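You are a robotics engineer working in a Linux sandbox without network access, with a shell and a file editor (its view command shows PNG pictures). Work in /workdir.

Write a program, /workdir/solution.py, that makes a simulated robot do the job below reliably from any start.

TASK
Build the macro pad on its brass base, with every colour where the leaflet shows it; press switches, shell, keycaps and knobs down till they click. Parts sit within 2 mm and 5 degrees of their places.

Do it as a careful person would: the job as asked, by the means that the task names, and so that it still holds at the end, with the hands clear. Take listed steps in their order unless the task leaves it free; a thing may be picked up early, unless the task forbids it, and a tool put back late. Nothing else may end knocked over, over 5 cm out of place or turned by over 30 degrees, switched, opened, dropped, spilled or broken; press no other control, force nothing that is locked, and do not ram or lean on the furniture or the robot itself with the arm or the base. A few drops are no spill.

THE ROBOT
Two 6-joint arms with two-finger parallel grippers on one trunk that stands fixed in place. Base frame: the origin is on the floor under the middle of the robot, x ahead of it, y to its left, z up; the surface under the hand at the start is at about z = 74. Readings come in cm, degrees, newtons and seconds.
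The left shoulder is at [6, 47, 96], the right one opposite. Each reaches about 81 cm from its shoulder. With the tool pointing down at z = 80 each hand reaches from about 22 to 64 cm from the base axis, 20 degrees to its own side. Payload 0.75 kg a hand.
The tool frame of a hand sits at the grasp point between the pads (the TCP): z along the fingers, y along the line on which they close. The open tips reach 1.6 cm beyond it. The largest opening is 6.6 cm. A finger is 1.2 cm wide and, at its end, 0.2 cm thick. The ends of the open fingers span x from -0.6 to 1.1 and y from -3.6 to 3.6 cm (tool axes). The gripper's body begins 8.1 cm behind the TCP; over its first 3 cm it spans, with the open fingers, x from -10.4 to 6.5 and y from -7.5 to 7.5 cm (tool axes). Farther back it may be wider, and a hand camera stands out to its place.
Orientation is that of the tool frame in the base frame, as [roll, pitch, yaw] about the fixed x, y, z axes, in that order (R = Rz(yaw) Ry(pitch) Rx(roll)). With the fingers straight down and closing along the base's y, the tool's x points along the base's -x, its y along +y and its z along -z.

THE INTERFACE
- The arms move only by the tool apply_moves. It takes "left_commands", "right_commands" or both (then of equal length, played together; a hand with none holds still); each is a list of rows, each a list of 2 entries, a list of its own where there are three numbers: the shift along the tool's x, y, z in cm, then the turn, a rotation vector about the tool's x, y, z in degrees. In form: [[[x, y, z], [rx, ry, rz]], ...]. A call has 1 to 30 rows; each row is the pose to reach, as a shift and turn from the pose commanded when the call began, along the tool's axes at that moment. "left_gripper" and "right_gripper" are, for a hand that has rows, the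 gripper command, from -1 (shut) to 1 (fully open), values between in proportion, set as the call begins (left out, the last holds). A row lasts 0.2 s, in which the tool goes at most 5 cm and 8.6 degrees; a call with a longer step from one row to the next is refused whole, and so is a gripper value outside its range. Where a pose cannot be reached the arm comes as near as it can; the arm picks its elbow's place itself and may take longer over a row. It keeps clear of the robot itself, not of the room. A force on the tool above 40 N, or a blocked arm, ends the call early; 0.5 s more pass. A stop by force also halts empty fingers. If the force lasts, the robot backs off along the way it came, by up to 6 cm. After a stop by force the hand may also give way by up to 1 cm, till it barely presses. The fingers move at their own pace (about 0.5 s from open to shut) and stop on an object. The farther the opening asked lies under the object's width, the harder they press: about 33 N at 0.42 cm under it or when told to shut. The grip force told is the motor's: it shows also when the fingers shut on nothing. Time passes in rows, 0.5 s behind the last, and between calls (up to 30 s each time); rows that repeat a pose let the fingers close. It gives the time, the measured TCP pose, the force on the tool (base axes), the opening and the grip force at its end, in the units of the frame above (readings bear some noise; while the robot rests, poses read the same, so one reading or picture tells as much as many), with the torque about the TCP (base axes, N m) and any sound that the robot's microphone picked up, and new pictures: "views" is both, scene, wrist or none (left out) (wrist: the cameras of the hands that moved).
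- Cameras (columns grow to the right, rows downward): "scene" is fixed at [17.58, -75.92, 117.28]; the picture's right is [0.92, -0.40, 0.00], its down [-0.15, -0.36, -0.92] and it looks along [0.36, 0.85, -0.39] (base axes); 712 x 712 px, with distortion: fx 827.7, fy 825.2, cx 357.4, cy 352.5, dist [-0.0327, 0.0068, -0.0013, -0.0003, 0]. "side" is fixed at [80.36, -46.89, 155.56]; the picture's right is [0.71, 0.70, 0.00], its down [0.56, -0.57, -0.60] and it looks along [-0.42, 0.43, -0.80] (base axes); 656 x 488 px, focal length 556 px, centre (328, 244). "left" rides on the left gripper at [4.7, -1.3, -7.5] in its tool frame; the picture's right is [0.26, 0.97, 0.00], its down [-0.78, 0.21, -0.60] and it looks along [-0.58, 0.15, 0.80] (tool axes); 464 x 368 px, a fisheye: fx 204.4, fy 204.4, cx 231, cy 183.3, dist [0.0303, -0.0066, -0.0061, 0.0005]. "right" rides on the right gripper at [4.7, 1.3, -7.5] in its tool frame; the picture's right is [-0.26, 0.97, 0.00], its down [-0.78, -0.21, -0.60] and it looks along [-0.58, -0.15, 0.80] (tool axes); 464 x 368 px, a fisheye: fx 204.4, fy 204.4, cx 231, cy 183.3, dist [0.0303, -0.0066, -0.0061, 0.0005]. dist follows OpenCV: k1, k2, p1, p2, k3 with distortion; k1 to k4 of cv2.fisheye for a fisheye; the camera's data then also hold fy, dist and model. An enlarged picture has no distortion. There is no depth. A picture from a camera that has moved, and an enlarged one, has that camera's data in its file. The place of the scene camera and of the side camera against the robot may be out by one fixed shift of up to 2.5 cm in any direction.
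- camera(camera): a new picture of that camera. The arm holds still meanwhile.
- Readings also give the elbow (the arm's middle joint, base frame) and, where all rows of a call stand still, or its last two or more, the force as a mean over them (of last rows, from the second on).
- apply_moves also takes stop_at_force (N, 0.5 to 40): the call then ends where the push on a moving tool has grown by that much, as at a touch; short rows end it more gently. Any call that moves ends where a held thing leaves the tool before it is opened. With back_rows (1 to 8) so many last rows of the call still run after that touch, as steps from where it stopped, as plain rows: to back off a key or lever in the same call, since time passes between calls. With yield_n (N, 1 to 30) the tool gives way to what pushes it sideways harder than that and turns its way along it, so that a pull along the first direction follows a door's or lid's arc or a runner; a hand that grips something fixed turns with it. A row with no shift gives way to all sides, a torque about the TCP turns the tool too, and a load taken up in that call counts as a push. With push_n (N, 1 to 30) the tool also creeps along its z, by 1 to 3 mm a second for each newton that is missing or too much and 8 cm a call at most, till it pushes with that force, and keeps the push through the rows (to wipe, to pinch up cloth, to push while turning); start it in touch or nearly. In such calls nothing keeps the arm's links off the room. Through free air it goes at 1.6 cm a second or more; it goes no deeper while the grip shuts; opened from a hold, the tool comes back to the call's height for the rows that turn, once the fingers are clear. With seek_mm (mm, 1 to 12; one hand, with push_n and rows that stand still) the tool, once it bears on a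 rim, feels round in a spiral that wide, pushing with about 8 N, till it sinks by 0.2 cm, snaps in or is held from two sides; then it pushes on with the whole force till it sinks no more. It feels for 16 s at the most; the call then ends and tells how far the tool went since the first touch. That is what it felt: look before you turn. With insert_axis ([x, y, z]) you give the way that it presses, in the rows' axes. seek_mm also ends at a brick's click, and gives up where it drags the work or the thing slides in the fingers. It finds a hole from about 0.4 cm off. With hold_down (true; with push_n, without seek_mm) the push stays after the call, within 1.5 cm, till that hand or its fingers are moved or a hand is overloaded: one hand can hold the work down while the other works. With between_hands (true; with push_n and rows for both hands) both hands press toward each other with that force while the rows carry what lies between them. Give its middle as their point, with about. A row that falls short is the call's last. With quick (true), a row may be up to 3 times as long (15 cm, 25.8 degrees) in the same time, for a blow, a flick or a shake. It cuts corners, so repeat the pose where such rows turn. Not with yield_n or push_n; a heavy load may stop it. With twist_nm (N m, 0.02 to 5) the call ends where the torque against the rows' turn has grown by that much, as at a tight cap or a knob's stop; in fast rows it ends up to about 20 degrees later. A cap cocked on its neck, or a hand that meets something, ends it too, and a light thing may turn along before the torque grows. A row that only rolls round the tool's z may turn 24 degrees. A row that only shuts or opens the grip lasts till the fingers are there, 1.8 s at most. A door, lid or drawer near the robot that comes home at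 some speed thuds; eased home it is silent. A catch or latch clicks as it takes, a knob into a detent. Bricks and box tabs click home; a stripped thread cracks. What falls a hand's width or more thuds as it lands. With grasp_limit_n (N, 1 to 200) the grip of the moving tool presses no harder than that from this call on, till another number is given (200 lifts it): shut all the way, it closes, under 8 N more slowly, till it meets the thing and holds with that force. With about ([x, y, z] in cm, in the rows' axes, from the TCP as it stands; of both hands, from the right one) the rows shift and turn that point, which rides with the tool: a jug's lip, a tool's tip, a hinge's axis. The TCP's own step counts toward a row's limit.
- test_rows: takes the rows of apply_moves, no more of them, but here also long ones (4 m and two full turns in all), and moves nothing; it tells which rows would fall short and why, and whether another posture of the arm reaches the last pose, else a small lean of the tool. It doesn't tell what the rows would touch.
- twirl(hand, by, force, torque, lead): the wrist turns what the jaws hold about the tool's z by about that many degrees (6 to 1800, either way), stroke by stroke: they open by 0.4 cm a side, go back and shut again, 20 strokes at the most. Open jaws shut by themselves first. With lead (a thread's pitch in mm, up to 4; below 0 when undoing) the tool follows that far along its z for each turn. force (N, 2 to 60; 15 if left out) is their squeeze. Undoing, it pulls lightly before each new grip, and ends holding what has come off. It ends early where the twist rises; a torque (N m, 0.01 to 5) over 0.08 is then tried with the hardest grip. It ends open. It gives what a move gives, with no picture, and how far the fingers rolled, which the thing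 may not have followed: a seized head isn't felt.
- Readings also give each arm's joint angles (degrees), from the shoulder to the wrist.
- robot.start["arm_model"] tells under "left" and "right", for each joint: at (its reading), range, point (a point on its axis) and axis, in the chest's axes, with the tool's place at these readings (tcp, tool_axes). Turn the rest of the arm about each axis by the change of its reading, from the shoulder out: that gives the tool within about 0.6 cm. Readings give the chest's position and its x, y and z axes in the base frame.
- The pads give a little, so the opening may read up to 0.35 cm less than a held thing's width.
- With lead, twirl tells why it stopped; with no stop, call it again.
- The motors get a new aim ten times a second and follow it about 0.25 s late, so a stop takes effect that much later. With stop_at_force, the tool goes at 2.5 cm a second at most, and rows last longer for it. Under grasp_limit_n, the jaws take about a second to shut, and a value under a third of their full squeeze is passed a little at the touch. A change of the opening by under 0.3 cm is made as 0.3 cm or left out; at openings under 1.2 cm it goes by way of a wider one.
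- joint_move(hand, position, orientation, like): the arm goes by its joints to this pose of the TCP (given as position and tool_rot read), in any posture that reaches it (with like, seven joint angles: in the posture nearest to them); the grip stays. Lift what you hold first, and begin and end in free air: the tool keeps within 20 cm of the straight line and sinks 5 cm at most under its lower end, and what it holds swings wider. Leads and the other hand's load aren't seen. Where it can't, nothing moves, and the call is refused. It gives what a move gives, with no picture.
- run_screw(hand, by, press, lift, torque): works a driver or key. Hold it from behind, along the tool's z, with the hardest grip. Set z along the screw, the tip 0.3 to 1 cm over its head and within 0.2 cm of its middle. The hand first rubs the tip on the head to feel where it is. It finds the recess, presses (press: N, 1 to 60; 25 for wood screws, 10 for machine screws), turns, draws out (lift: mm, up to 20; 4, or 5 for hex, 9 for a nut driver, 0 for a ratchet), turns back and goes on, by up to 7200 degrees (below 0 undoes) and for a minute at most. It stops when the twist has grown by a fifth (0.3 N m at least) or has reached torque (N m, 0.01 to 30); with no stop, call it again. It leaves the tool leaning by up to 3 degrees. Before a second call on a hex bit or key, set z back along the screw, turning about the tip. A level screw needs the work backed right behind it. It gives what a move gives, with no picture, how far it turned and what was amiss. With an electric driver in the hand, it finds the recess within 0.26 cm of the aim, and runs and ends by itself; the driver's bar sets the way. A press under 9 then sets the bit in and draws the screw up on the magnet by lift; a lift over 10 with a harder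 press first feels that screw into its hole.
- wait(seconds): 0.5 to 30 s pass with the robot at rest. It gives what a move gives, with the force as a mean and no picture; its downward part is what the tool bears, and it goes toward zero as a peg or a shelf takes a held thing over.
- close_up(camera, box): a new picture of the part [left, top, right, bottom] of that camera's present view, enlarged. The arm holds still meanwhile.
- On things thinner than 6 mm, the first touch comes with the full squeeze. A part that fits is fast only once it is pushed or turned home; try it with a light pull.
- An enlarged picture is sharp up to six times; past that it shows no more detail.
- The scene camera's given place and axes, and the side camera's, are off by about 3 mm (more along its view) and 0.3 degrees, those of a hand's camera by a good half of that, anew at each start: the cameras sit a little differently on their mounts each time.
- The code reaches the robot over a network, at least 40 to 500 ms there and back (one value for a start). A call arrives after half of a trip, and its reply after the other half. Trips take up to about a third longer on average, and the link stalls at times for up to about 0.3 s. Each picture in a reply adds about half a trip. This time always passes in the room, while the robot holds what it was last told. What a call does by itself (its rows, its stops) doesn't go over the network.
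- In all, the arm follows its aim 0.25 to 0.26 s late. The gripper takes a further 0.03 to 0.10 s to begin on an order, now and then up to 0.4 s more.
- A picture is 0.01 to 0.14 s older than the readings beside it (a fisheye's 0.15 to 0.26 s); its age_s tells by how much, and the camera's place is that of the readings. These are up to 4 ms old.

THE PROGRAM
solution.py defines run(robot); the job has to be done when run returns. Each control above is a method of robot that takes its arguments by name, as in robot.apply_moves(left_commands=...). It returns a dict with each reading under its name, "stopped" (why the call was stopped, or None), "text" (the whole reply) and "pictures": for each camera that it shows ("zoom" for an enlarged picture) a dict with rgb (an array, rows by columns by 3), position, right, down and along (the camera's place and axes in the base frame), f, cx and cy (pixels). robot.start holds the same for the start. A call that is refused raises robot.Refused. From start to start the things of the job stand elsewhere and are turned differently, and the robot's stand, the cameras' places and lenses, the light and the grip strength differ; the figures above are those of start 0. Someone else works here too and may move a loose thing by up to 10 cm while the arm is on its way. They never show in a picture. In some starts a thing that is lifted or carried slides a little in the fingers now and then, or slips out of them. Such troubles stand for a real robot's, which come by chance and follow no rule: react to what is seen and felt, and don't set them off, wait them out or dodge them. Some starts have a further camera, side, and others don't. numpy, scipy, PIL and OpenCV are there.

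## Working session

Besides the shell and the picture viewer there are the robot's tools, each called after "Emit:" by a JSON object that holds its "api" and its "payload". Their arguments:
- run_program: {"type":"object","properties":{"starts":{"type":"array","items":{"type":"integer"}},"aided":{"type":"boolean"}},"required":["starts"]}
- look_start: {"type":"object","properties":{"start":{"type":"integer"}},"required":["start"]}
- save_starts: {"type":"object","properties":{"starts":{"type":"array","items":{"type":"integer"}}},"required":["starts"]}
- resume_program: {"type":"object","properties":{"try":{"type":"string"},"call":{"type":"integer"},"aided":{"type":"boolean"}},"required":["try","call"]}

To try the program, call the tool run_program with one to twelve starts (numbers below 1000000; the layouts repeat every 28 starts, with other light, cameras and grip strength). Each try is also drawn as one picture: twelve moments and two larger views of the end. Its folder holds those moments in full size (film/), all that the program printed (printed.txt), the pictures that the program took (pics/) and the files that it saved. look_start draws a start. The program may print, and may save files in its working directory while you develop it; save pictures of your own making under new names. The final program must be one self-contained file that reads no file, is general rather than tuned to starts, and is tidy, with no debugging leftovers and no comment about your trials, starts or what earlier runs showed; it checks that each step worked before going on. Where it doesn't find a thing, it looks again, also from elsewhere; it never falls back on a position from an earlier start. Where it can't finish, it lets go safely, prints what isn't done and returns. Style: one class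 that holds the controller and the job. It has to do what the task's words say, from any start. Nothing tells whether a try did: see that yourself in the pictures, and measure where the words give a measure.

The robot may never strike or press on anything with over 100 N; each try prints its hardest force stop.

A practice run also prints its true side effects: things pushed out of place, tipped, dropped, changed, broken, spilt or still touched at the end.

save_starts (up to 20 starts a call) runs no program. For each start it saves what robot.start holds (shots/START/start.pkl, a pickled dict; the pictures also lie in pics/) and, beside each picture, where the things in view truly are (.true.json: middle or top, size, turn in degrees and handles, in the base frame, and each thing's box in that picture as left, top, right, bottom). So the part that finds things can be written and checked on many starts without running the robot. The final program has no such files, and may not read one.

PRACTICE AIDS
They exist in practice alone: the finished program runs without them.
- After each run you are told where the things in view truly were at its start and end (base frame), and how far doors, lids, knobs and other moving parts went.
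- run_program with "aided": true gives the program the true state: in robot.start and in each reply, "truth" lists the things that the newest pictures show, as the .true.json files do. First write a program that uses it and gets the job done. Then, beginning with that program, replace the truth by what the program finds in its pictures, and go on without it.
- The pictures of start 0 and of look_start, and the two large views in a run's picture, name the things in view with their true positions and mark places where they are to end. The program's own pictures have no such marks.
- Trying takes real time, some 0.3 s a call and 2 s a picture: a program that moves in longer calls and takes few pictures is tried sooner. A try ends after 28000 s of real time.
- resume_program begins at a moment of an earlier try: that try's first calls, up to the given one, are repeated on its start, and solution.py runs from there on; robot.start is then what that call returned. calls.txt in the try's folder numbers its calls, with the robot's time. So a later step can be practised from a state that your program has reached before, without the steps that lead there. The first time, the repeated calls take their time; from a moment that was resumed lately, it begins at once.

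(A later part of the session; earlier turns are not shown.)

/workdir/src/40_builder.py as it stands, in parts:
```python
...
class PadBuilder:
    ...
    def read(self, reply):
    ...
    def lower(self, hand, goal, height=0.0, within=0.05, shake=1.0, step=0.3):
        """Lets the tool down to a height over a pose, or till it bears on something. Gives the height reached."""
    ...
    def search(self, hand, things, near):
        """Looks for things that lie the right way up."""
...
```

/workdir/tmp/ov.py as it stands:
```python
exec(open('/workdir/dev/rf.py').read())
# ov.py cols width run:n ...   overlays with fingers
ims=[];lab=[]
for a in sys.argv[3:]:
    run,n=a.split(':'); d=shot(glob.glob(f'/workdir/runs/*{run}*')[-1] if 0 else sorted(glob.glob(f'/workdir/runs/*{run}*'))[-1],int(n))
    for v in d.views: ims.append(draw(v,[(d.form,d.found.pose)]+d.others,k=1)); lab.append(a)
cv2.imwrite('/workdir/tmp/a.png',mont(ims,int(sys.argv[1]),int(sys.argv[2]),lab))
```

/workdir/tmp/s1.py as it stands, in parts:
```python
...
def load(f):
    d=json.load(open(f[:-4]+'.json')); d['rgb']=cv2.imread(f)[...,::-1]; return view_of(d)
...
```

Emit:
{"api": "run_program", "payload": {"starts": [307,308,309,310,311,312], "aided": true}}

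```text
start 307: the program ran to its end; ended at 360 s after 215 calls; force stops 0; side effects: none; picture: runs/062_start307/film.png
truly, at the start (base frame, cm): green pad board middle [60.0, 31.5, 76.4], turned -90.0 degrees; silver pad plate middle [68.1, 31.5, 75.4], turned -90.0 degrees; cream pad shell middle [47.9, 31.0, 76.2], turned 123.0 degrees; teal pad switch middle [61.6, -26.0, 75.8], turned -89.0 degrees; orange pad switch middle [61.3, -13.4, 75.8], turned -89.0 degrees; purple pad switch middle [61.7, -30.2, 75.8], turned -89.0 degrees; pink pad switch middle [61.4, -17.6, 75.8], turned -89.0 degrees; white pad switch middle [61.5, -21.8, 75.8], turned -89.0 degrees; red pad keycap middle [56.4, -17.5, 75.0], turned -89.0 degrees; yellow pad keycap middle [56.7, -30.7, 75.0], turned -89.0 degrees; green pad keycap middle [56.5, -21.9, 75.0], turned -89.0 degrees; blue pad keycap middle [56.3, -13.1, 75.0], turned -89.0 degrees; grey pad keycap middle [56.6, -26.3, 75.0], turned -89.0 degrees; gold pad knob middle [51.6, -25.5, 75.1], turned -89.0 degrees; silver pad knob middle [51.4, -18.5, 75.1], turned -89.0 degrees; brass pad base middle [54.0, 5.0, 75.1], turned -90.0 degrees
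truly, at the end (base frame, cm): green pad board middle [46.6, -7.7, 75.2], turned -168.0 degrees; silver pad plate middle [68.1, 31.5, 75.4], turned -90.0 degrees; cream pad shell middle [47.9, 31.0, 76.2], turned 123.0 degrees; teal pad switch middle [61.6, -26.0, 75.8], turned -89.0 degrees; orange pad switch middle [61.3, -13.4, 75.8], turned -89.0 degrees; purple pad switch middle [61.7, -30.2, 75.8], turned -89.0 degrees; pink pad switch middle [61.4, -17.6, 75.8], turned -89.0 degrees; white pad switch middle [61.5, -21.8, 75.8], turned -89.0 degrees; red pad keycap middle [56.4, -17.5, 75.0], turned -89.0 degrees; yellow pad keycap middle [56.7, -30.7, 75.0], turned -89.0 degrees; green pad keycap middle [56.5, -21.9, 75.0], turned -89.0 degrees; blue pad keycap middle [56.3, -13.1, 75.0], turned -89.0 degrees; grey pad keycap middle [56.6, -26.3, 75.0], turned -89.0 degrees; gold pad knob middle [51.6, -25.5, 75.1], turned -89.0 degrees; silver pad knob middle [51.4, -18.5, 75.1], turned -89.0 degrees; black key parts tray middle [56.5, -21.9, 74.7], turned -89.0 degrees
let go green board
let go green board
let go green board
Try 1: the green board is out of reach.
Try 2: the green board is out of reach.
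Try 3: the green board is out of reach.
Try 4: the green board is out of reach.
Try 5: the green board is out of reach.
Try 6: the green board is out of reach.
Try 7: the green board is out of reach.
Try 8: the green board is out of reach.
Not done: fitting the green board, fitting the silver plate, fitting the teal switch, fitting the orange switch, fitting the purple switch, fitting the pink switch, fitting the white switch, fitting the cream shell, fitting the red keycap, fitting the yellow keycap, fitting the green keycap, fitting the blue keycap, fitting the grey keycap, fitting the gold knob, fitting the silver knob.

start 308: the program ran to its end; ended at 627 s after 551 calls; force stops 0; side effects: none; picture: runs/062_start308/film.png
truly, at the start (base frame, cm): green pad board middle [55.0, 26.5, 76.4], turned -90.0 degrees; silver pad plate middle [63.1, 26.5, 75.4], turned -90.0 degrees; cream pad shell middle [43.0, 28.6, 76.2], turned 95.0 degrees; teal pad switch middle [55.8, -31.2, 75.8], turned -90.0 degrees; orange pad switch middle [55.8, -18.6, 75.8], turned -90.0 degrees; purple pad switch middle [55.8, -35.4, 75.8], turned -90.0 degrees; pink pad switch middle [55.8, -22.8, 75.8], turned -90.0 degrees; white pad switch middle [55.8, -27.0, 75.8], turned -90.0 degrees; red pad keycap middle [50.8, -22.6, 75.0], turned -90.0 degrees; yellow pad keycap middle [50.8, -35.8, 75.0], turned -90.0 degrees; green pad keycap middle [50.8, -27.0, 75.0], turned -90.0 degrees; blue pad keycap middle [50.8, -18.2, 75.0], turned -90.0 degrees; grey pad keycap middle [50.8, -31.4, 75.0], turned -90.0 degrees; gold pad knob middle [45.8, -30.5, 75.1], turned -90.0 degrees; silver pad knob middle [45.8, -23.5, 75.1], turned -90.0 degrees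; black key parts tray middle [50.8, -27.0, 74.7], turned -90.0 degrees
truly, at the end (base frame, cm): green pad board middle [51.6, -2.9, 75.2], turned -89.0 degrees; silver pad plate middle [63.1, 26.5, 75.4], turned -90.0 degrees; cream pad shell middle [43.0, 28.6, 76.2], turned 95.0 degrees; teal pad switch middle [55.8, -31.2, 75.8], turned -90.0 degrees; orange pad switch middle [55.8, -18.6, 75.8], turned -90.0 degrees; purple pad switch middle [55.8, -35.4, 75.8], turned -90.0 degrees; pink pad switch middle [55.8, -22.8, 75.8], turned -90.0 degrees; white pad switch middle [55.8, -27.0, 75.8], turned -90.0 degrees; red pad keycap middle [50.8, -22.6, 75.0], turned -90.0 degrees; yellow pad keycap middle [50.8, -35.8, 75.0], turned -90.0 degrees; green pad keycap middle [50.8, -27.0, 75.0], turned -90.0 degrees; blue pad keycap middle [50.8, -18.2, 75.0], turned -90.0 degrees; grey pad keycap middle [50.8, -31.4, 75.0], turned -90.0 degrees; gold pad knob middle [45.8, -30.5, 75.1], turned -90.0 degrees; silver pad knob middle [45.8, -23.5, 75.1], turned -90.0 degrees; black key parts tray middle [50.8, -27.0, 74.7], turned -90.0 degrees
let go green board
let go green board
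Try 1: the left hand fell short.
Try 2: the green board is out of reach.
let go green board
Try 1: the fingers don't get round the green board.
Try 2: the fingers don't get round the green board.
Try 3: the fingers don't get round the green board.
Try 4: the fingers don't get round the green board.
Try 5: the fingers don't get round the green board.
Try 6: the fingers don't get round the green board.
Try 7: the fingers don't get round the green board.
Try 8: the fingers don't get round the green board.
Not done: fitting the green board, fitting the silver plate, fitting the teal switch, fitting the orange switch, fitting the purple switch, fitting the pink switch, fitting the white switch, fitting the cream shell, fitting the red keycap, fitting the yellow keycap, fitting the green keycap, fitting the blue keycap, fitting the grey keycap, fitting the gold knob, fitting the silver knob.

start 309: the program ran to its end; ended at 692 s after 364 calls; force stops 0; side effects: none; picture: runs/062_start309/film.png
truly, at the start (base frame, cm): green pad board middle [56.6, 17.2, 76.5], turned -91.0 degrees; silver pad plate middle [63.1, 26.5, 75.4], turned -90.0 degrees; cream pad shell middle [43.3, 26.4, 76.1], turned 10.0 degrees; teal pad switch middle [56.5, -30.7, 75.8], turned -90.0 degrees; orange pad switch middle [56.5, -18.1, 75.8], turned -90.0 degrees; purple pad switch middle [56.5, -34.9, 75.8], turned -90.0 degrees; pink pad switch middle [56.5, -22.3, 75.8], turned -90.0 degrees; white pad switch middle [56.5, -26.5, 75.8], turned -90.0 degrees; red pad keycap middle [51.5, -22.1, 75.0], turned -90.0 degrees; yellow pad keycap middle [51.5, -35.3, 75.0], turned -90.0 degrees; green pad keycap middle [51.5, -26.5, 75.0], turned -90.0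 degrees; blue pad keycap middle [51.5, -17.7, 75.0], turned -90.0 degrees; grey pad keycap middle [51.5, -30.9, 75.0], turned -90.0 degrees; gold pad knob middle [46.5, -30.0, 75.1], turned -90.0 degrees; silver pad knob middle [46.5, -23.0, 75.1], turned -90.0 degrees; brass pad base middle [49.0, 0.0, 75.1], turned -90.0 degrees
truly, at the end (base frame, cm): green pad board middle [51.9, -3.4, 75.2], turned -81.0 degrees; silver pad plate middle [63.1, 26.5, 75.4], turned -90.0 degrees; cream pad shell middle [43.3, 26.4, 76.1], turned 10.0 degrees; teal pad switch middle [56.5, -30.7, 75.8], turned -90.0 degrees; orange pad switch middle [56.5, -18.1, 75.8], turned -90.0 degrees; purple pad switch middle [56.5, -34.9, 75.8], turned -90.0 degrees; pink pad switch middle [56.5, -22.3, 75.8], turned -90.0 degrees; white pad switch middle [56.5, -26.5, 75.8], turned -90.0 degrees; red pad keycap middle [51.5, -22.1, 75.0], turned -90.0 degrees; yellow pad keycap middle [51.5, -35.3, 75.0], turned -90.0 degrees; green pad keycap middle [51.5, -26.5, 75.0], turned -90.0 degrees; blue pad keycap middle [51.5, -17.7, 75.0], turned -90.0 degrees; grey pad keycap middle [51.5, -30.9, 75.0], turned -90.0 degrees; gold pad knob middle [46.5, -30.0, 75.1], turned -90.0 degrees; silver pad knob middle [46.5, -23.0, 75.1], turned -90.0 degrees; black key parts tray middle [51.5, -26.5, 74.7], turned -90.0 degrees
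let go green board
Try 1: the fingers don't get round the green board.
Try 2: the grip on the green board missed.
Try 3: the grip on the green board missed.
Try 4: the grip on the green board missed.
Try 5: the green board is out of reach.
Try 6: the green board is out of reach.
Try 7: the green board is out of reach.
Try 8: the green board is out of reach.
Try 1: the fingers don't get round the brass base.
Try 2: the fingers don't get round the brass base.
Not done: fitting the green board, fitting the silver plate, fitting the teal switch, fitting the orange switch, fitting the purple switch, fitting the pink switch, fitting the white switch, fitting the cream shell, fitting the red keycap, fitting the yellow keycap, fitting the green keycap, fitting the blue keycap, fitting the grey keycap, fitting the gold knob, fitting the silver knob.

start 310: the program ran to its end; ended at 1037 s after 564 calls; force stops 0; side effects: none; picture: runs/062_start310/film.png
truly, at the start (base frame, cm): green pad board middle [56.0, 26.2, 76.5], turned -86.0 degrees; silver pad plate middle [63.1, 36.5, 75.4], turned -90.0 degrees; cream pad shell middle [42.5, 36.9, 76.2], turned -66.0 degrees; teal pad switch middle [55.4, -21.0, 75.8], turned -94.0 degrees; orange pad switch middle [56.3, -8.5, 75.8], turned -94.0 degrees; purple pad switch middle [55.1, -25.2, 75.8], turned -94.0 degrees; pink pad switch middle [56.0, -12.6, 75.8], turned -94.0 degrees; white pad switch middle [55.7, -16.8, 75.8], turned -94.0 degrees; red pad keycap middle [51.0, -12.1, 75.0], turned -94.0 degrees; yellow pad keycap middle [50.1, -25.3, 75.0], turned -94.0 degrees; green pad keycap middle [50.7, -16.5, 75.0], turned -94.0 degrees; blue pad keycap middle [51.3, -7.7,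 75.0], turned -94.0 degrees; grey pad keycap middle [50.4, -20.9, 75.0], turned -94.0 degrees; gold pad knob middle [45.5, -19.6, 75.1], turned -94.0 degrees; silver pad knob middle [46.0, -12.6, 75.1], turned -94.0 degrees; brass pad base middle [49.0, 10.0, 75.1], turned -90.0 degrees
truly, at the end (base frame, cm): green pad board middle [49.9, -0.9, 75.2], turned -170.0 degrees; silver pad plate middle [63.1, 36.5, 75.4], turned -90.0 degrees; cream pad shell middle [42.5, 36.9, 76.2], turned -66.0 degrees; teal pad switch middle [55.5, -21.2, 75.8], turned -95.0 degrees; orange pad switch middle [56.6, -8.7, 75.8], turned -95.0 degrees; purple pad switch middle [55.2, -25.4, 75.8], turned -95.0 degrees; pink pad switch middle [56.2, -12.9, 75.8], turned -95.0 degrees; white pad switch middle [55.9, -17.0, 75.8], turned -95.0 degrees; red pad keycap middle [51.3, -12.3, 75.0], turned -95.0 degrees; yellow pad keycap middle [50.2, -25.4, 75.0], turned -95.0 degrees; green pad keycap middle [50.9, -16.6, 75.0], turned -95.0 degrees; blue pad keycap middle [51.6, -7.9, 75.0], turned -95.0 degrees; grey pad keycap middle [50.6, -21.0, 75.0], turned -95.0 degrees; gold pad knob middle [45.6, -19.7, 75.1], turned -95.0 degrees; silver pad knob middle [46.2, -12.7, 75.1], turned -95.0 degrees; black case parts tray middle [55.0, 36.5, 74.7], turned -90.0 degrees
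let go green board
Try 1: the fingers don't get round the green board.
let go green board
let go green board
Try 1: the fingers don't get round the green board.
Try 2: the grip on the green board missed.
Try 3: the fingers don't get round the green board.
Try 4: the fingers don't get round the green board.
Try 5: the fingers don't get round the green board.
Try 6: the fingers don't get round the green board.
Try 7: the fingers don't get round the green board.
Try 8: the fingers don't get round the green board.
Not done: fitting the green board, fitting the silver plate, fitting the teal switch, fitting the orange switch, fitting the purple switch, fitting the pink switch, fitting the white switch, fitting the cream shell, fitting the red keycap, fitting the yellow keycap, fitting the green keycap, fitting the blue keycap, fitting the grey keycap, fitting the gold knob, fitting the silver knob.

start 311: the program ran to its end; ended at 403 s after 253 calls; force stops 0; side effects: none; picture: runs/062_start311/film.png
truly, at the start (base frame, cm): green pad board middle [55.0, 26.5, 76.4], turned -90.0 degrees; silver pad plate middle [63.1, 26.5, 75.4], turned -90.0 degrees; cream pad shell middle [46.9, 26.5, 76.0], turned -90.0 degrees; teal pad switch middle [55.3, -32.2, 75.8], turned -94.0 degrees; orange pad switch middle [56.1, -19.6, 75.8], turned -94.0 degrees; purple pad switch middle [55.0, -36.4, 75.8], turned -94.0 degrees; pink pad switch middle [55.8, -23.8, 75.8], turned -94.0 degrees; white pad switch middle [55.5, -28.0, 75.8], turned -94.0 degrees; red pad keycap middle [50.9, -23.3, 75.0], turned -94.0 degrees; yellow pad keycap middle [49.9, -36.4, 75.0], turned -94.0 degrees; green pad keycap middle [50.6, -27.7, 75.0], turned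 -94.0 degrees; blue pad keycap middle [51.2, -18.9, 75.0], turned -94.0 degrees; grey pad keycap middle [50.3, -32.1, 75.0], turned -94.0 degrees; gold pad knob middle [45.3, -30.8, 75.1], turned -94.0 degrees; silver pad knob middle [45.8, -23.8, 75.1], turned -94.0 degrees; black key parts tray middle [50.6, -27.7, 74.7], turned -94.0 degrees
truly, at the end (base frame, cm): green pad board middle [53.8, -2.6, 75.2], turned -90.0 degrees; silver pad plate middle [63.1, 26.5, 75.4], turned -90.0 degrees; cream pad shell middle [46.9, 26.5, 76.0], turned -90.0 degrees; teal pad switch middle [55.3, -32.2, 75.8], turned -94.0 degrees; orange pad switch middle [56.1, -19.6, 75.8], turned -94.0 degrees; purple pad switch middle [55.0, -36.4, 75.8], turned -94.0 degrees; pink pad switch middle [55.8, -23.8, 75.8], turned -94.0 degrees; white pad switch middle [55.5, -28.0, 75.8], turned -94.0 degrees; red pad keycap middle [50.9, -23.3, 75.0], turned -94.0 degrees; yellow pad keycap middle [49.9, -36.4, 75.0], turned -94.0 degrees; green pad keycap middle [50.6, -27.7, 75.0], turned -94.0 degrees; blue pad keycap middle [51.2, -18.9, 75.0], turned -94.0 degrees; grey pad keycap middle [50.3, -32.1, 75.0], turned -94.0 degrees; gold pad knob middle [45.3, -30.8, 75.1], turned -94.0 degrees; silver pad knob middle [45.8, -23.8, 75.1], turned -94.0 degrees; black key parts tray middle [50.6, -27.7, 74.7], turned -94.0 degrees
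let go green board
Try 1: the green board is out of reach.
Try 2: the green board is out of reach.
Try 3: the green board is out of reach.
Try 4: the green board is out of reach.
Try 5: the green board is out of reach.
Try 6: the green board is out of reach.
Try 7: the green board is out of reach.
Try 8: the green board is out of reach.
Try 1: the fingers don't get round the brass base.
Try 2: the fingers don't get round the brass base.
Try 3: the fingers don't get round the brass base.
Try 4: the fingers don't get round the brass base.
Try 5: the fingers don't get round the brass base.
Try 6: the fingers don't get round the brass base.
Try 7: the fingers don't get round the brass base.
Not done: fitting the green board, fitting the silver plate, fitting the teal switch, fitting the orange switch, fitting the purple switch, fitting the pink switch, fitting the white switch, fitting the cream shell, fitting the red keycap, fitting the yellow keycap, fitting the green keycap, fitting the blue keycap, fitting the grey keycap, fitting the gold knob, fitting the silver knob.

start 312: the program ran to its end; ended at 472 s after 292 calls; force stops 0; side effects: none; picture: runs/062_start312/film.png
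truly, at the start (base frame, cm): green pad board middle [55.0, 26.5, 76.4], turned -90.0 degrees; silver pad plate middle [63.1, 26.5, 75.4], turned -90.0 degrees; cream pad shell middle [46.9, 26.5, 76.0], turned -90.0 degrees; teal pad switch middle [56.0, -31.7, 75.8], turned -89.0 degrees; orange pad switch middle [55.8, -19.1, 75.8], turned -89.0 degrees; purple pad switch middle [56.1, -35.9, 75.8], turned -89.0 degrees; pink pad switch middle [55.9, -23.3, 75.8], turned -89.0 degrees; white pad switch middle [55.9, -27.5, 75.8], turned -89.0 degrees; red pad keycap middle [50.9, -23.2, 75.0], turned -89.0 degrees; yellow pad keycap middle [51.1, -36.4, 75.0], turned -89.0 degrees; green pad keycap middle [50.9, -27.6, 75.0], turned -89.0 degrees; blue pad keycap middle [50.8, -18.8, 75.0], turned -89.0 degrees; grey pad keycap middle [51.0, -32.0, 75.0], turned -89.0 degrees; gold pad knob middle [46.0, -31.2, 75.1], turned -89.0 degrees; silver pad knob middle [45.9, -24.2, 75.1], turned -89.0 degrees; black key parts tray middle [50.9, -27.6, 74.7], turned -89.0 degrees
truly, at the end (base frame, cm): green pad board middle [52.6, -3.2, 75.2], turned -97.0 degrees; silver pad plate middle [63.1, 26.5, 75.4], turned -90.0 degrees; cream pad shell middle [46.9, 26.5, 76.0], turned -90.0 degrees; teal pad switch middle [56.0, -31.7, 75.8], turned -89.0 degrees; orange pad switch middle [55.8, -19.1, 75.8], turned -89.0 degrees; purple pad switch middle [56.1, -35.9, 75.8], turned -89.0 degrees; pink pad switch middle [55.9, -23.3, 75.8], turned -89.0 degrees; white pad switch middle [55.9, -27.5, 75.8], turned -89.0 degrees; red pad keycap middle [50.9, -23.2, 75.0], turned -89.0 degrees; yellow pad keycap middle [51.1, -36.4, 75.0], turned -89.0 degrees;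 green pad keycap middle [50.9, -27.6, 75.0], turned -89.0 degrees; blue pad keycap middle [50.8, -18.8, 75.0], turned -89.0 degrees; grey pad keycap middle [51.0, -32.0, 75.0], turned -89.0 degrees; gold pad knob middle [46.0, -31.2, 75.1], turned -89.0 degrees; silver pad knob middle [45.9, -24.2, 75.1], turned -89.0 degrees; black key parts tray middle [50.9, -27.6, 74.7], turned -89.0 degrees
let go green board
Try 1: the fingers don't get round the green board.
Try 2: the fingers don't get round the green board.
Try 3: the fingers don't get round the green board.
Try 4: the fingers don't get round the green board.
Try 5: the fingers don't get round the green board.
Try 6: the fingers don't get round the green board.
Try 7: the fingers don't get round the green board.
Try 8: the fingers don't get round the green board.
Not done: fitting the green board, fitting the silver plate, fitting the teal switch, fitting the orange switch, fitting the purple switch, fitting the pink switch, fitting the white switch, fitting the cream shell, fitting the red keycap, fitting the yellow keycap, fitting the green keycap, fitting the blue keycap, fitting the grey keycap, fitting the gold knob, fitting the silver knob.
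```

```bash
cd /workdir
cat > tmp/dl.sh <<'E'
#!/bin/bash
# dl.sh run nth-from-last-LETGO lines : compact log after a let-go
d=$(ls -d /workdir/runs/*$1* | tail -1)
n=$(grep -n LETGO $d/log.txt | tail -$2 | head -1 | cut -d: -f1)
tail -n +$n $d/log.txt | grep "LETGO\|MOVED\|> seize\|> slide\|> fetch\|TROUBLE\|lower.*(0, 0.08\|lower.*(-0.6\| err \|grip [0-9]\|SITS\|STOPPED" | sed -e 's/^ *//' -e 's/  */ /g' -e 's/\[ /[/g' -e 's/ \]/]/g' -e 's/ hand \[.*//' -e 's/TROUBLE in/!!/' -e 's/ pad / /' | awk '/^err/{e=$0; next} {if(e!=""){print e; e=""}; print}' | head -$3 | cut -c1-125
E
chmod +x tmp/dl.sh; for s in 307 308 309; do echo "--- $s"; tmp/dl.sh 062_start$s 1 13; done
```

```text
--- 307
[172] LETGO green board [0.28 2.7 3.55 0. 0. 1.53]
err [-0.23 0.02 0.83 1.37] tilt 23.7/24
[181] > slide_clear left green board
[181] > seize left green board
[181] !! seize: the green board is out of reach 
[181] > slide_clear left green board
[181] > seize left green board
[181] !! seize: the green board is out of reach 
[181] > slide_clear left green board
[181] > seize left green board
[181] !! seize: the green board is out of reach 
[181] > slide_clear left green board
[181] > seize left green board
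--- 308
[381] LETGO green board [1.53 4.85 3.67 0. 0. -2.16]
err [0.49 0.66 -0.24 -3.43] tilt 0.7/0
[390] > seize left green board hold [-1.5 0. -0.15 0. 0. 180.] cost 0.47
err [0.6 0.45 -0.16 -3.94] tilt 0.6/0
[402] lower 4 (0, 0.08) [-0.03 -0.13 1.17 -1.05 -0.26 -0.39] [-2.5 3.8 22.1] 5.45
[402] !! seize: the fingers don't get round the green board 
[405] > slide_clear left green board
[405] > seize left green board hold [-1.5 0. -0.15 0. 0. 180.] cost 0.43
err [0.6 0.46 -0.16 -3.82] tilt 0.7/0
[417] lower 3 (0, 0.08) [0.07 0. 1.18 0.53 0.26 -0.34] [-1.1 1.9 19.9] 5.42
[417] !! seize: the fingers don't get round the green board 
[420] > slide_clear left green board
[420] > seize left green board hold [-1.5 0. -0.15 0. 0. 180.] cost 0.43
--- 309
[93] LETGO green board [0.49 3.11 2.59 0. 0. -8.86]
err [0.11 1.08 0.66 0.67] tilt 21.1/22
[103] > slide_clear left green board
err [0.2 0.85 0.73 0.97] tilt 21.0/22
[119] lower 5 (-0.6, 0.2) [0. -0.11 -0.32 -0.17 -0.01 0.03] [-3.5 6.2 7.4] 0.0
MOVED 120 green board [32.1, -3.6, 76.3] -90.0 -> [32.8, -3.6, 75.8] -89.0 tilt 17 [74.0, 77.5]
err [0.08 1.15 0.4 1.04] tilt 22.1/22
[131] > seize left green board hold [-3. 0. -0.3 0. 0. -0.] cost 1.39
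err [0.12 0.81 0.51 0.63] tilt 21.9/22
[146] lower 5 (0, 0.08) [0.07 -0.05 0.53 -0.88 -0.5 0.18] [0.6 0.7 10.] 5.36
[146] !! seize: the fingers don't get round the green board 
[149] > slide_clear left green board
err [0.14 0.85 0.5 0.82] tilt 21.9/22
```

```bash
cd /workdir && for s in 310 311 312; do echo "--- $s"; tmp/dl.sh 062_start$s 1 12; done
```

```text
--- 310
[197] LETGO green board [-1.45 1.81 3.28 0. 0. -7.12]
err [-0.76 -1.13 0.95 -0.25] tilt 21.3/22
[206] > slide_clear left green board
err [-0.76 -1.21 0.94 -0.41] tilt 21.4/22
[218] lower 3 (-0.6, 0.2) [0.08 -0.03 0.03 -0.21 -0.01 0.28] [2.3 -1.6 9.5] 0.0
err [-0.68 -1.13 1.1 -0.1] tilt 21.2/22
[228] > seize left green board hold [-3. 0. -0.15 0. 0. 180.] cost 0.51
err [-0.71 -0.87 0.88 0.05] tilt 22.0/22
[243] lower 5 (0, 0.08) [0.1 -0.03 0.41 0.42 0.33 0.53] [2.1 1.5 14.6] 5.25
[243] !! seize: the fingers don't get round the green board 
[246] > slide_clear left green board
err [-0.79 -1.2 1.15 -0.42] tilt 21.9/22
--- 311
[94] LETGO green board [0.94 2.52 3.25 0. 0. -1.27]
err [-0.44 -0.26 0.9 -0.83] tilt 21.0/22
[103] > slide_clear left green board
[103] > seize left green board
[103] !! seize: the green board is out of reach 
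[103] > slide_clear left green board
[103] > seize left green board
[103] !! seize: the green board is out of reach 
[103] > slide_clear left green board
[103] > seize left green board
[103] !! seize: the green board is out of reach 
[103] > slide_clear left green board
--- 312
[93] LETGO green board [0.86 4.32 3.64 0. 0. 1.44]
err [-0.25 0.14 0.54 -1.53] tilt 16.3/17
[102] > slide_clear left green board
err [-0.36 -0.07 0.55 -1.76] tilt 16.6/17
[117] lower 3 (-0.6, 0.2) [0.1 -0.14 -0. -0.25 -0.17 0.13] [0.2 0.5 6.5] 0.0
MOVED 118 green board [33.8, -2.9, 75.7] -86.0 -> [33.8, -3.0, 75.2] -86.0 tilt 0 [74.0, 76.4]
MOVED 119 green board [33.8, -3.0, 75.2] -86.0 -> [34.1, -3.4, 75.2] -86.0 tilt 0 [74.0, 76.4]
err [-0.05 0.26 0.21 -1.72] tilt 1.5/0
[128] > seize left green board hold [-3. 0. -0.15 0. 0. 180.] cost 0.25
err [-0.14 -0.02 0.14 -2.16] tilt 0.5/0
[141] lower 4 (0, 0.08) [-0.03 -0.17 1.27 0.35 0.64 -0.63] [-2.1 3.5 20.3] 5.46
[141] !! seize: the fingers don't get round the green board 
```

```bash
cd /workdir && cat > tmp/jl.py <<'E'
import pickle,sys,glob,numpy as np
np.set_printoptions(precision=2,suppress=True)
run=sorted(glob.glob(f'/workdir/runs/*{sys.argv[1]}*'))[-1]; h=int(sys.argv[2])
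for n,c,hs in pickle.load(open(run+'/joints.pkl','rb')):
    if int(sys.argv[3])<=n<=int(sys.argv[4]):
        j,f,t,cm=hs[h]; print(n,c[:5],'tool',t[:3,3],'cmd',cm[:3,3],'F',f)
E
python3 tmp/jl.py 062_start312 0 116 121; python3 tmp/jl.py 062_start309 0 118 123;  python3 tmp/jl.py 062_start310 0 217 221; python3 tmp/jl.py 059_start290 0 226 229; sed -n 118,120p runs/062_start312/calls.txt | cut -c1-300
```

```text
116 apply tool [32.26 -2.79 76.69] cmd [32.49 -3.08 77.45] F [-2.5  7.2  3.1]
117 apply tool [32.29 -2.79 76.67] cmd [32.5  -3.07 77.12] F [0.2 0.5 6.5]
118 apply tool [35.26 -2.6  75.67] cmd [32.42 -2.91 76.81] F [-3.8  6.4  4. ]
119 apply tool [35.49 -2.97 75.66] cmd [35.59 -2.94 77.57] F [-2.9  3.2  9.9]
120 apply tool [35.6  -3.07 75.64] cmd [35.58 -3.04 76.98] F [ 0.   0.7 10.7]
121 apply tool [35.55 -2.99 81.36] cmd [35.58 -3.04 76.98] F [-0.6  2.6 -1.5]
118 apply tool [31.11 -2.44 77.22] cmd [31.32 -2.6  77.61] F [-2.4  4.   4. ]
119 apply tool [31.11 -2.45 77.22] cmd [31.28 -2.52 77.31] F [-3.5  6.2  7.4]
120 apply tool [35.03 -2.65 75.89] cmd [31.24 -2.41 77.03] F [-3.2  4.9  4.4]
121 apply tool [35.09 -2.74 75.87] cmd [35.45 -2.91 78.11] F [-3.9  8.3 21.7]
122 apply tool [35.06 -2.75 75.87] cmd [35.35 -3.08 77.2 ] F [ 2.2 -3.1  2.9]
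123 apply tool [35.08 -2.65 81.28] cmd [35.35 -3.08 77.2 ] F [-1.2  0.6 -1.9]
217 apply tool [33.56 -1.01 75.85] cmd [33.71 -1.36 76.58] F [ 0.5 -0.3  5.6]
218 apply tool [33.54 -0.97 75.82] cmd [33.49 -1.   76.01] F [ 2.3 -1.6  9.5]
219 apply tool [37.27 -0.89 75.28] cmd [33.43 -0.91 75.68] F [-8.4  9.5  8.4]
220 apply tool [37.29 -0.93 75.27] cmd [37.87 -1.07 76.7 ] F [-5.4  6.6 14.8]
221 apply tool [37.34 -1.26 75.32] cmd [37.63 -1.33 76.58] F [-1.4  0.1 12. ]
226 apply tool [35.3  -2.4  75.99] cmd [35.36 -2.44 76.6 ] F [-3.5  7.3  5.7]
227 apply tool [35.31 -2.42 75.98] cmd [35.43 -2.56 76.31] F [-3.4  6.   8.2]
228 apply tool [37.11 -1.77 76.01] cmd [35.33 -2.38 76.  ] F [-6.3  6.2  6. ]
229 apply tool [37.29 -2.   76.02] cmd [37.68 -1.68 76.88] F [-0.5  1.1  6.8]
118 189.5 s apply_moves
119 190.7 s apply_moves
120 192.4 s apply_moves
```

```bash
cd /workdir && cat > tmp/sl.py <<'E'
import re,glob,pickle,os,numpy as np
np.set_printoptions(precision=1,suppress=True)
runs=0
for f in sorted(glob.glob('/workdir/runs/0[3-6]*/log.txt')):
    if int(f.split('/')[-2][:3])<33: continue
    L=open(f).read().split('\n'); part=None; ins=None; last=''
    runs+=sum('> insert' in l for l in L)
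    for i,l in enumerate(L):
        m=re.search(r'\[(\d+)\] > (insert|seize|put_down|fetch) (\w+) ?(\w+ \w+)?',l)
        if m: last=m.group(2); ins=int(m.group(1)); hand=m.group(3); part=m.group(4) or part
        m=re.search(r'STOPPED (\d+) stopped in row (\d+).*left the tool',l)
        if m:
            n=int(m.group(1)); pos=''
            try:
                J=pickle.load(open(f.replace('log.txt','joints.pkl'),'rb')); pos=[h[hand=='right'][2][:3,3] for k,c,h in J if k==n][0]
            except Exception as e: pass
            print(f.split('/')[-2],part,last,'+',n-ins,'row',m.group(2),pos)
print(runs,'inserts')
E
python3 tmp/sl.py
```

```text
033_start149 green board insert + 16 row 5 [29.2 -2.7 77.8]
034_start192 silver plate insert + 2 row 13 [47.6  8.8 82.5]
035_start202 silver plate insert + 1 row 5 [59.  31.4 82. ]
035_start202 silver plate put_down + 1 row 8 [39.1  3.2 85.2]
035_start204 silver plate seize + 13 row 7 [57.7 26.6 79.5]
035_start207 cream shell seize + 15 row 6 [46.7 42.  80.4]
035_start209 purple switch seize + 15 row 3 [28.1  0.1 79.3]
035_start209 green keycap insert + 2 row 9 [ 45.9 -17.9  81.8]
037_start184 red keycap insert + 1 row 16 [29.3  3.  81.1]
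037_start185 cream shell seize + 15 row 4 [43.  31.7 79.3]
037_start202 white switch insert + 13 row 5 [28.8 -2.7 79. ]
037_start202 yellow keycap insert + 1 row 6 [ 49.  -31.2  78.4]
037_start209 teal switch seize + 17 row 4 [29.1  4.5 80.8]
042_start184 teal switch seize + 14 row 3 [ 35.9 -34.4  78.8]
042_start184 blue keycap insert + 2 row 9 [37.2 -7.5 78.9]
043_start244 red keycap insert + 6 row 4 [28.1  4.2 80.9]
043_start247 pink switch insert + 19 row 16 [28.6 -1.  78.3]
050_start251 white switch insert + 1 row 11 [ 39.  -10.5  78.8]
050_start252 silver plate insert + 1 row 7 [53.7 16.1 78.5]
050_start256 green keycap insert + 1 row 15 [31.9 -1.6 81.2]
050_start261 orange switch insert + 1 row 4 [43.7 -7.4 79.6]
051_start269 yellow keycap insert + 1 row 13 [ 42.8 -13.5  78.7]
051_start272 silver plate seize + 14 row 3 [59.6 31.  77.9]
051_start274 yellow keycap insert + 1 row 10 [ 46.7 -20.3  79.2]
053_start276 blue keycap insert + 1 row 8 [34.2 -3.6 80.1]
057_start287 purple switch insert + 1 row 13 [38.8 -8.9 78.9]
057_start290 pink switch insert + 1 row 1 [28.9 -1.3 81.5]
057_start290 yellow keycap insert + 1 row 13 [ 45.9 -16.1  77.9]
060_start301 purple switch insert + 12 row 4 [28.  -0.  79.8]
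060_start303 green board insert + 21 row 5 [28.5  0.5 77.8]
1497 inserts
```

```bash
cd /workdir && for k in "green board" "silver plate" "cream shell"; do echo $k; grep -h "> seize left $k" runs/04[3]*/log.txt runs/05[0-3]*/log.txt | sed 's/.*cost //' | sort -n | tail -7 | tr '\n' ' '; echo; done; ls shots/0/pics; python3 - <<'E'
import glob,pickle
for f in sorted(glob.glob('/workdir/runs/060_start301/f???.pkl')):
    d=pickle.load(open(f,'rb'))
    if d['name'] in('cream shell','silver plate') and d['ctx']=='measure': print(f[-7:-4],d['name'],end='; ')
E
```

```text
green board
-0.22 -0.21 -0.21 -0.20 -0.20 0.07 0.08 
silver plate
-0.23 -0.23 -0.23 -0.23 -0.23 -0.22 -0.21 
cream shell
-0.22 -0.20 -0.20 -0.19 -0.19 -0.19 -0.04 
000_left.json
000_left.png
000_left.true.json
000_right.json
000_right.png
000_right.true.json
000_scene.json
000_scene.png
000_scene.true.json
000_side.json
000_side.png
000_side.true.json
058 silver plate; 059 silver plate; 060 silver plate; 064 silver plate; 065 silver plate; 066 silver plate; 074 silver plate; 075 silver plate; 186 cream shell; 187 cream shell; 188 cream shell; 192 cream shell; 193 cream shell; 194 cream shell; 202 cream shell; 203 cream shell; 
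```

```bash
cd /workdir && python3 tmp/ov.py 4 360 060_start301:60 060_start301:188
```

```text
(no output)
```

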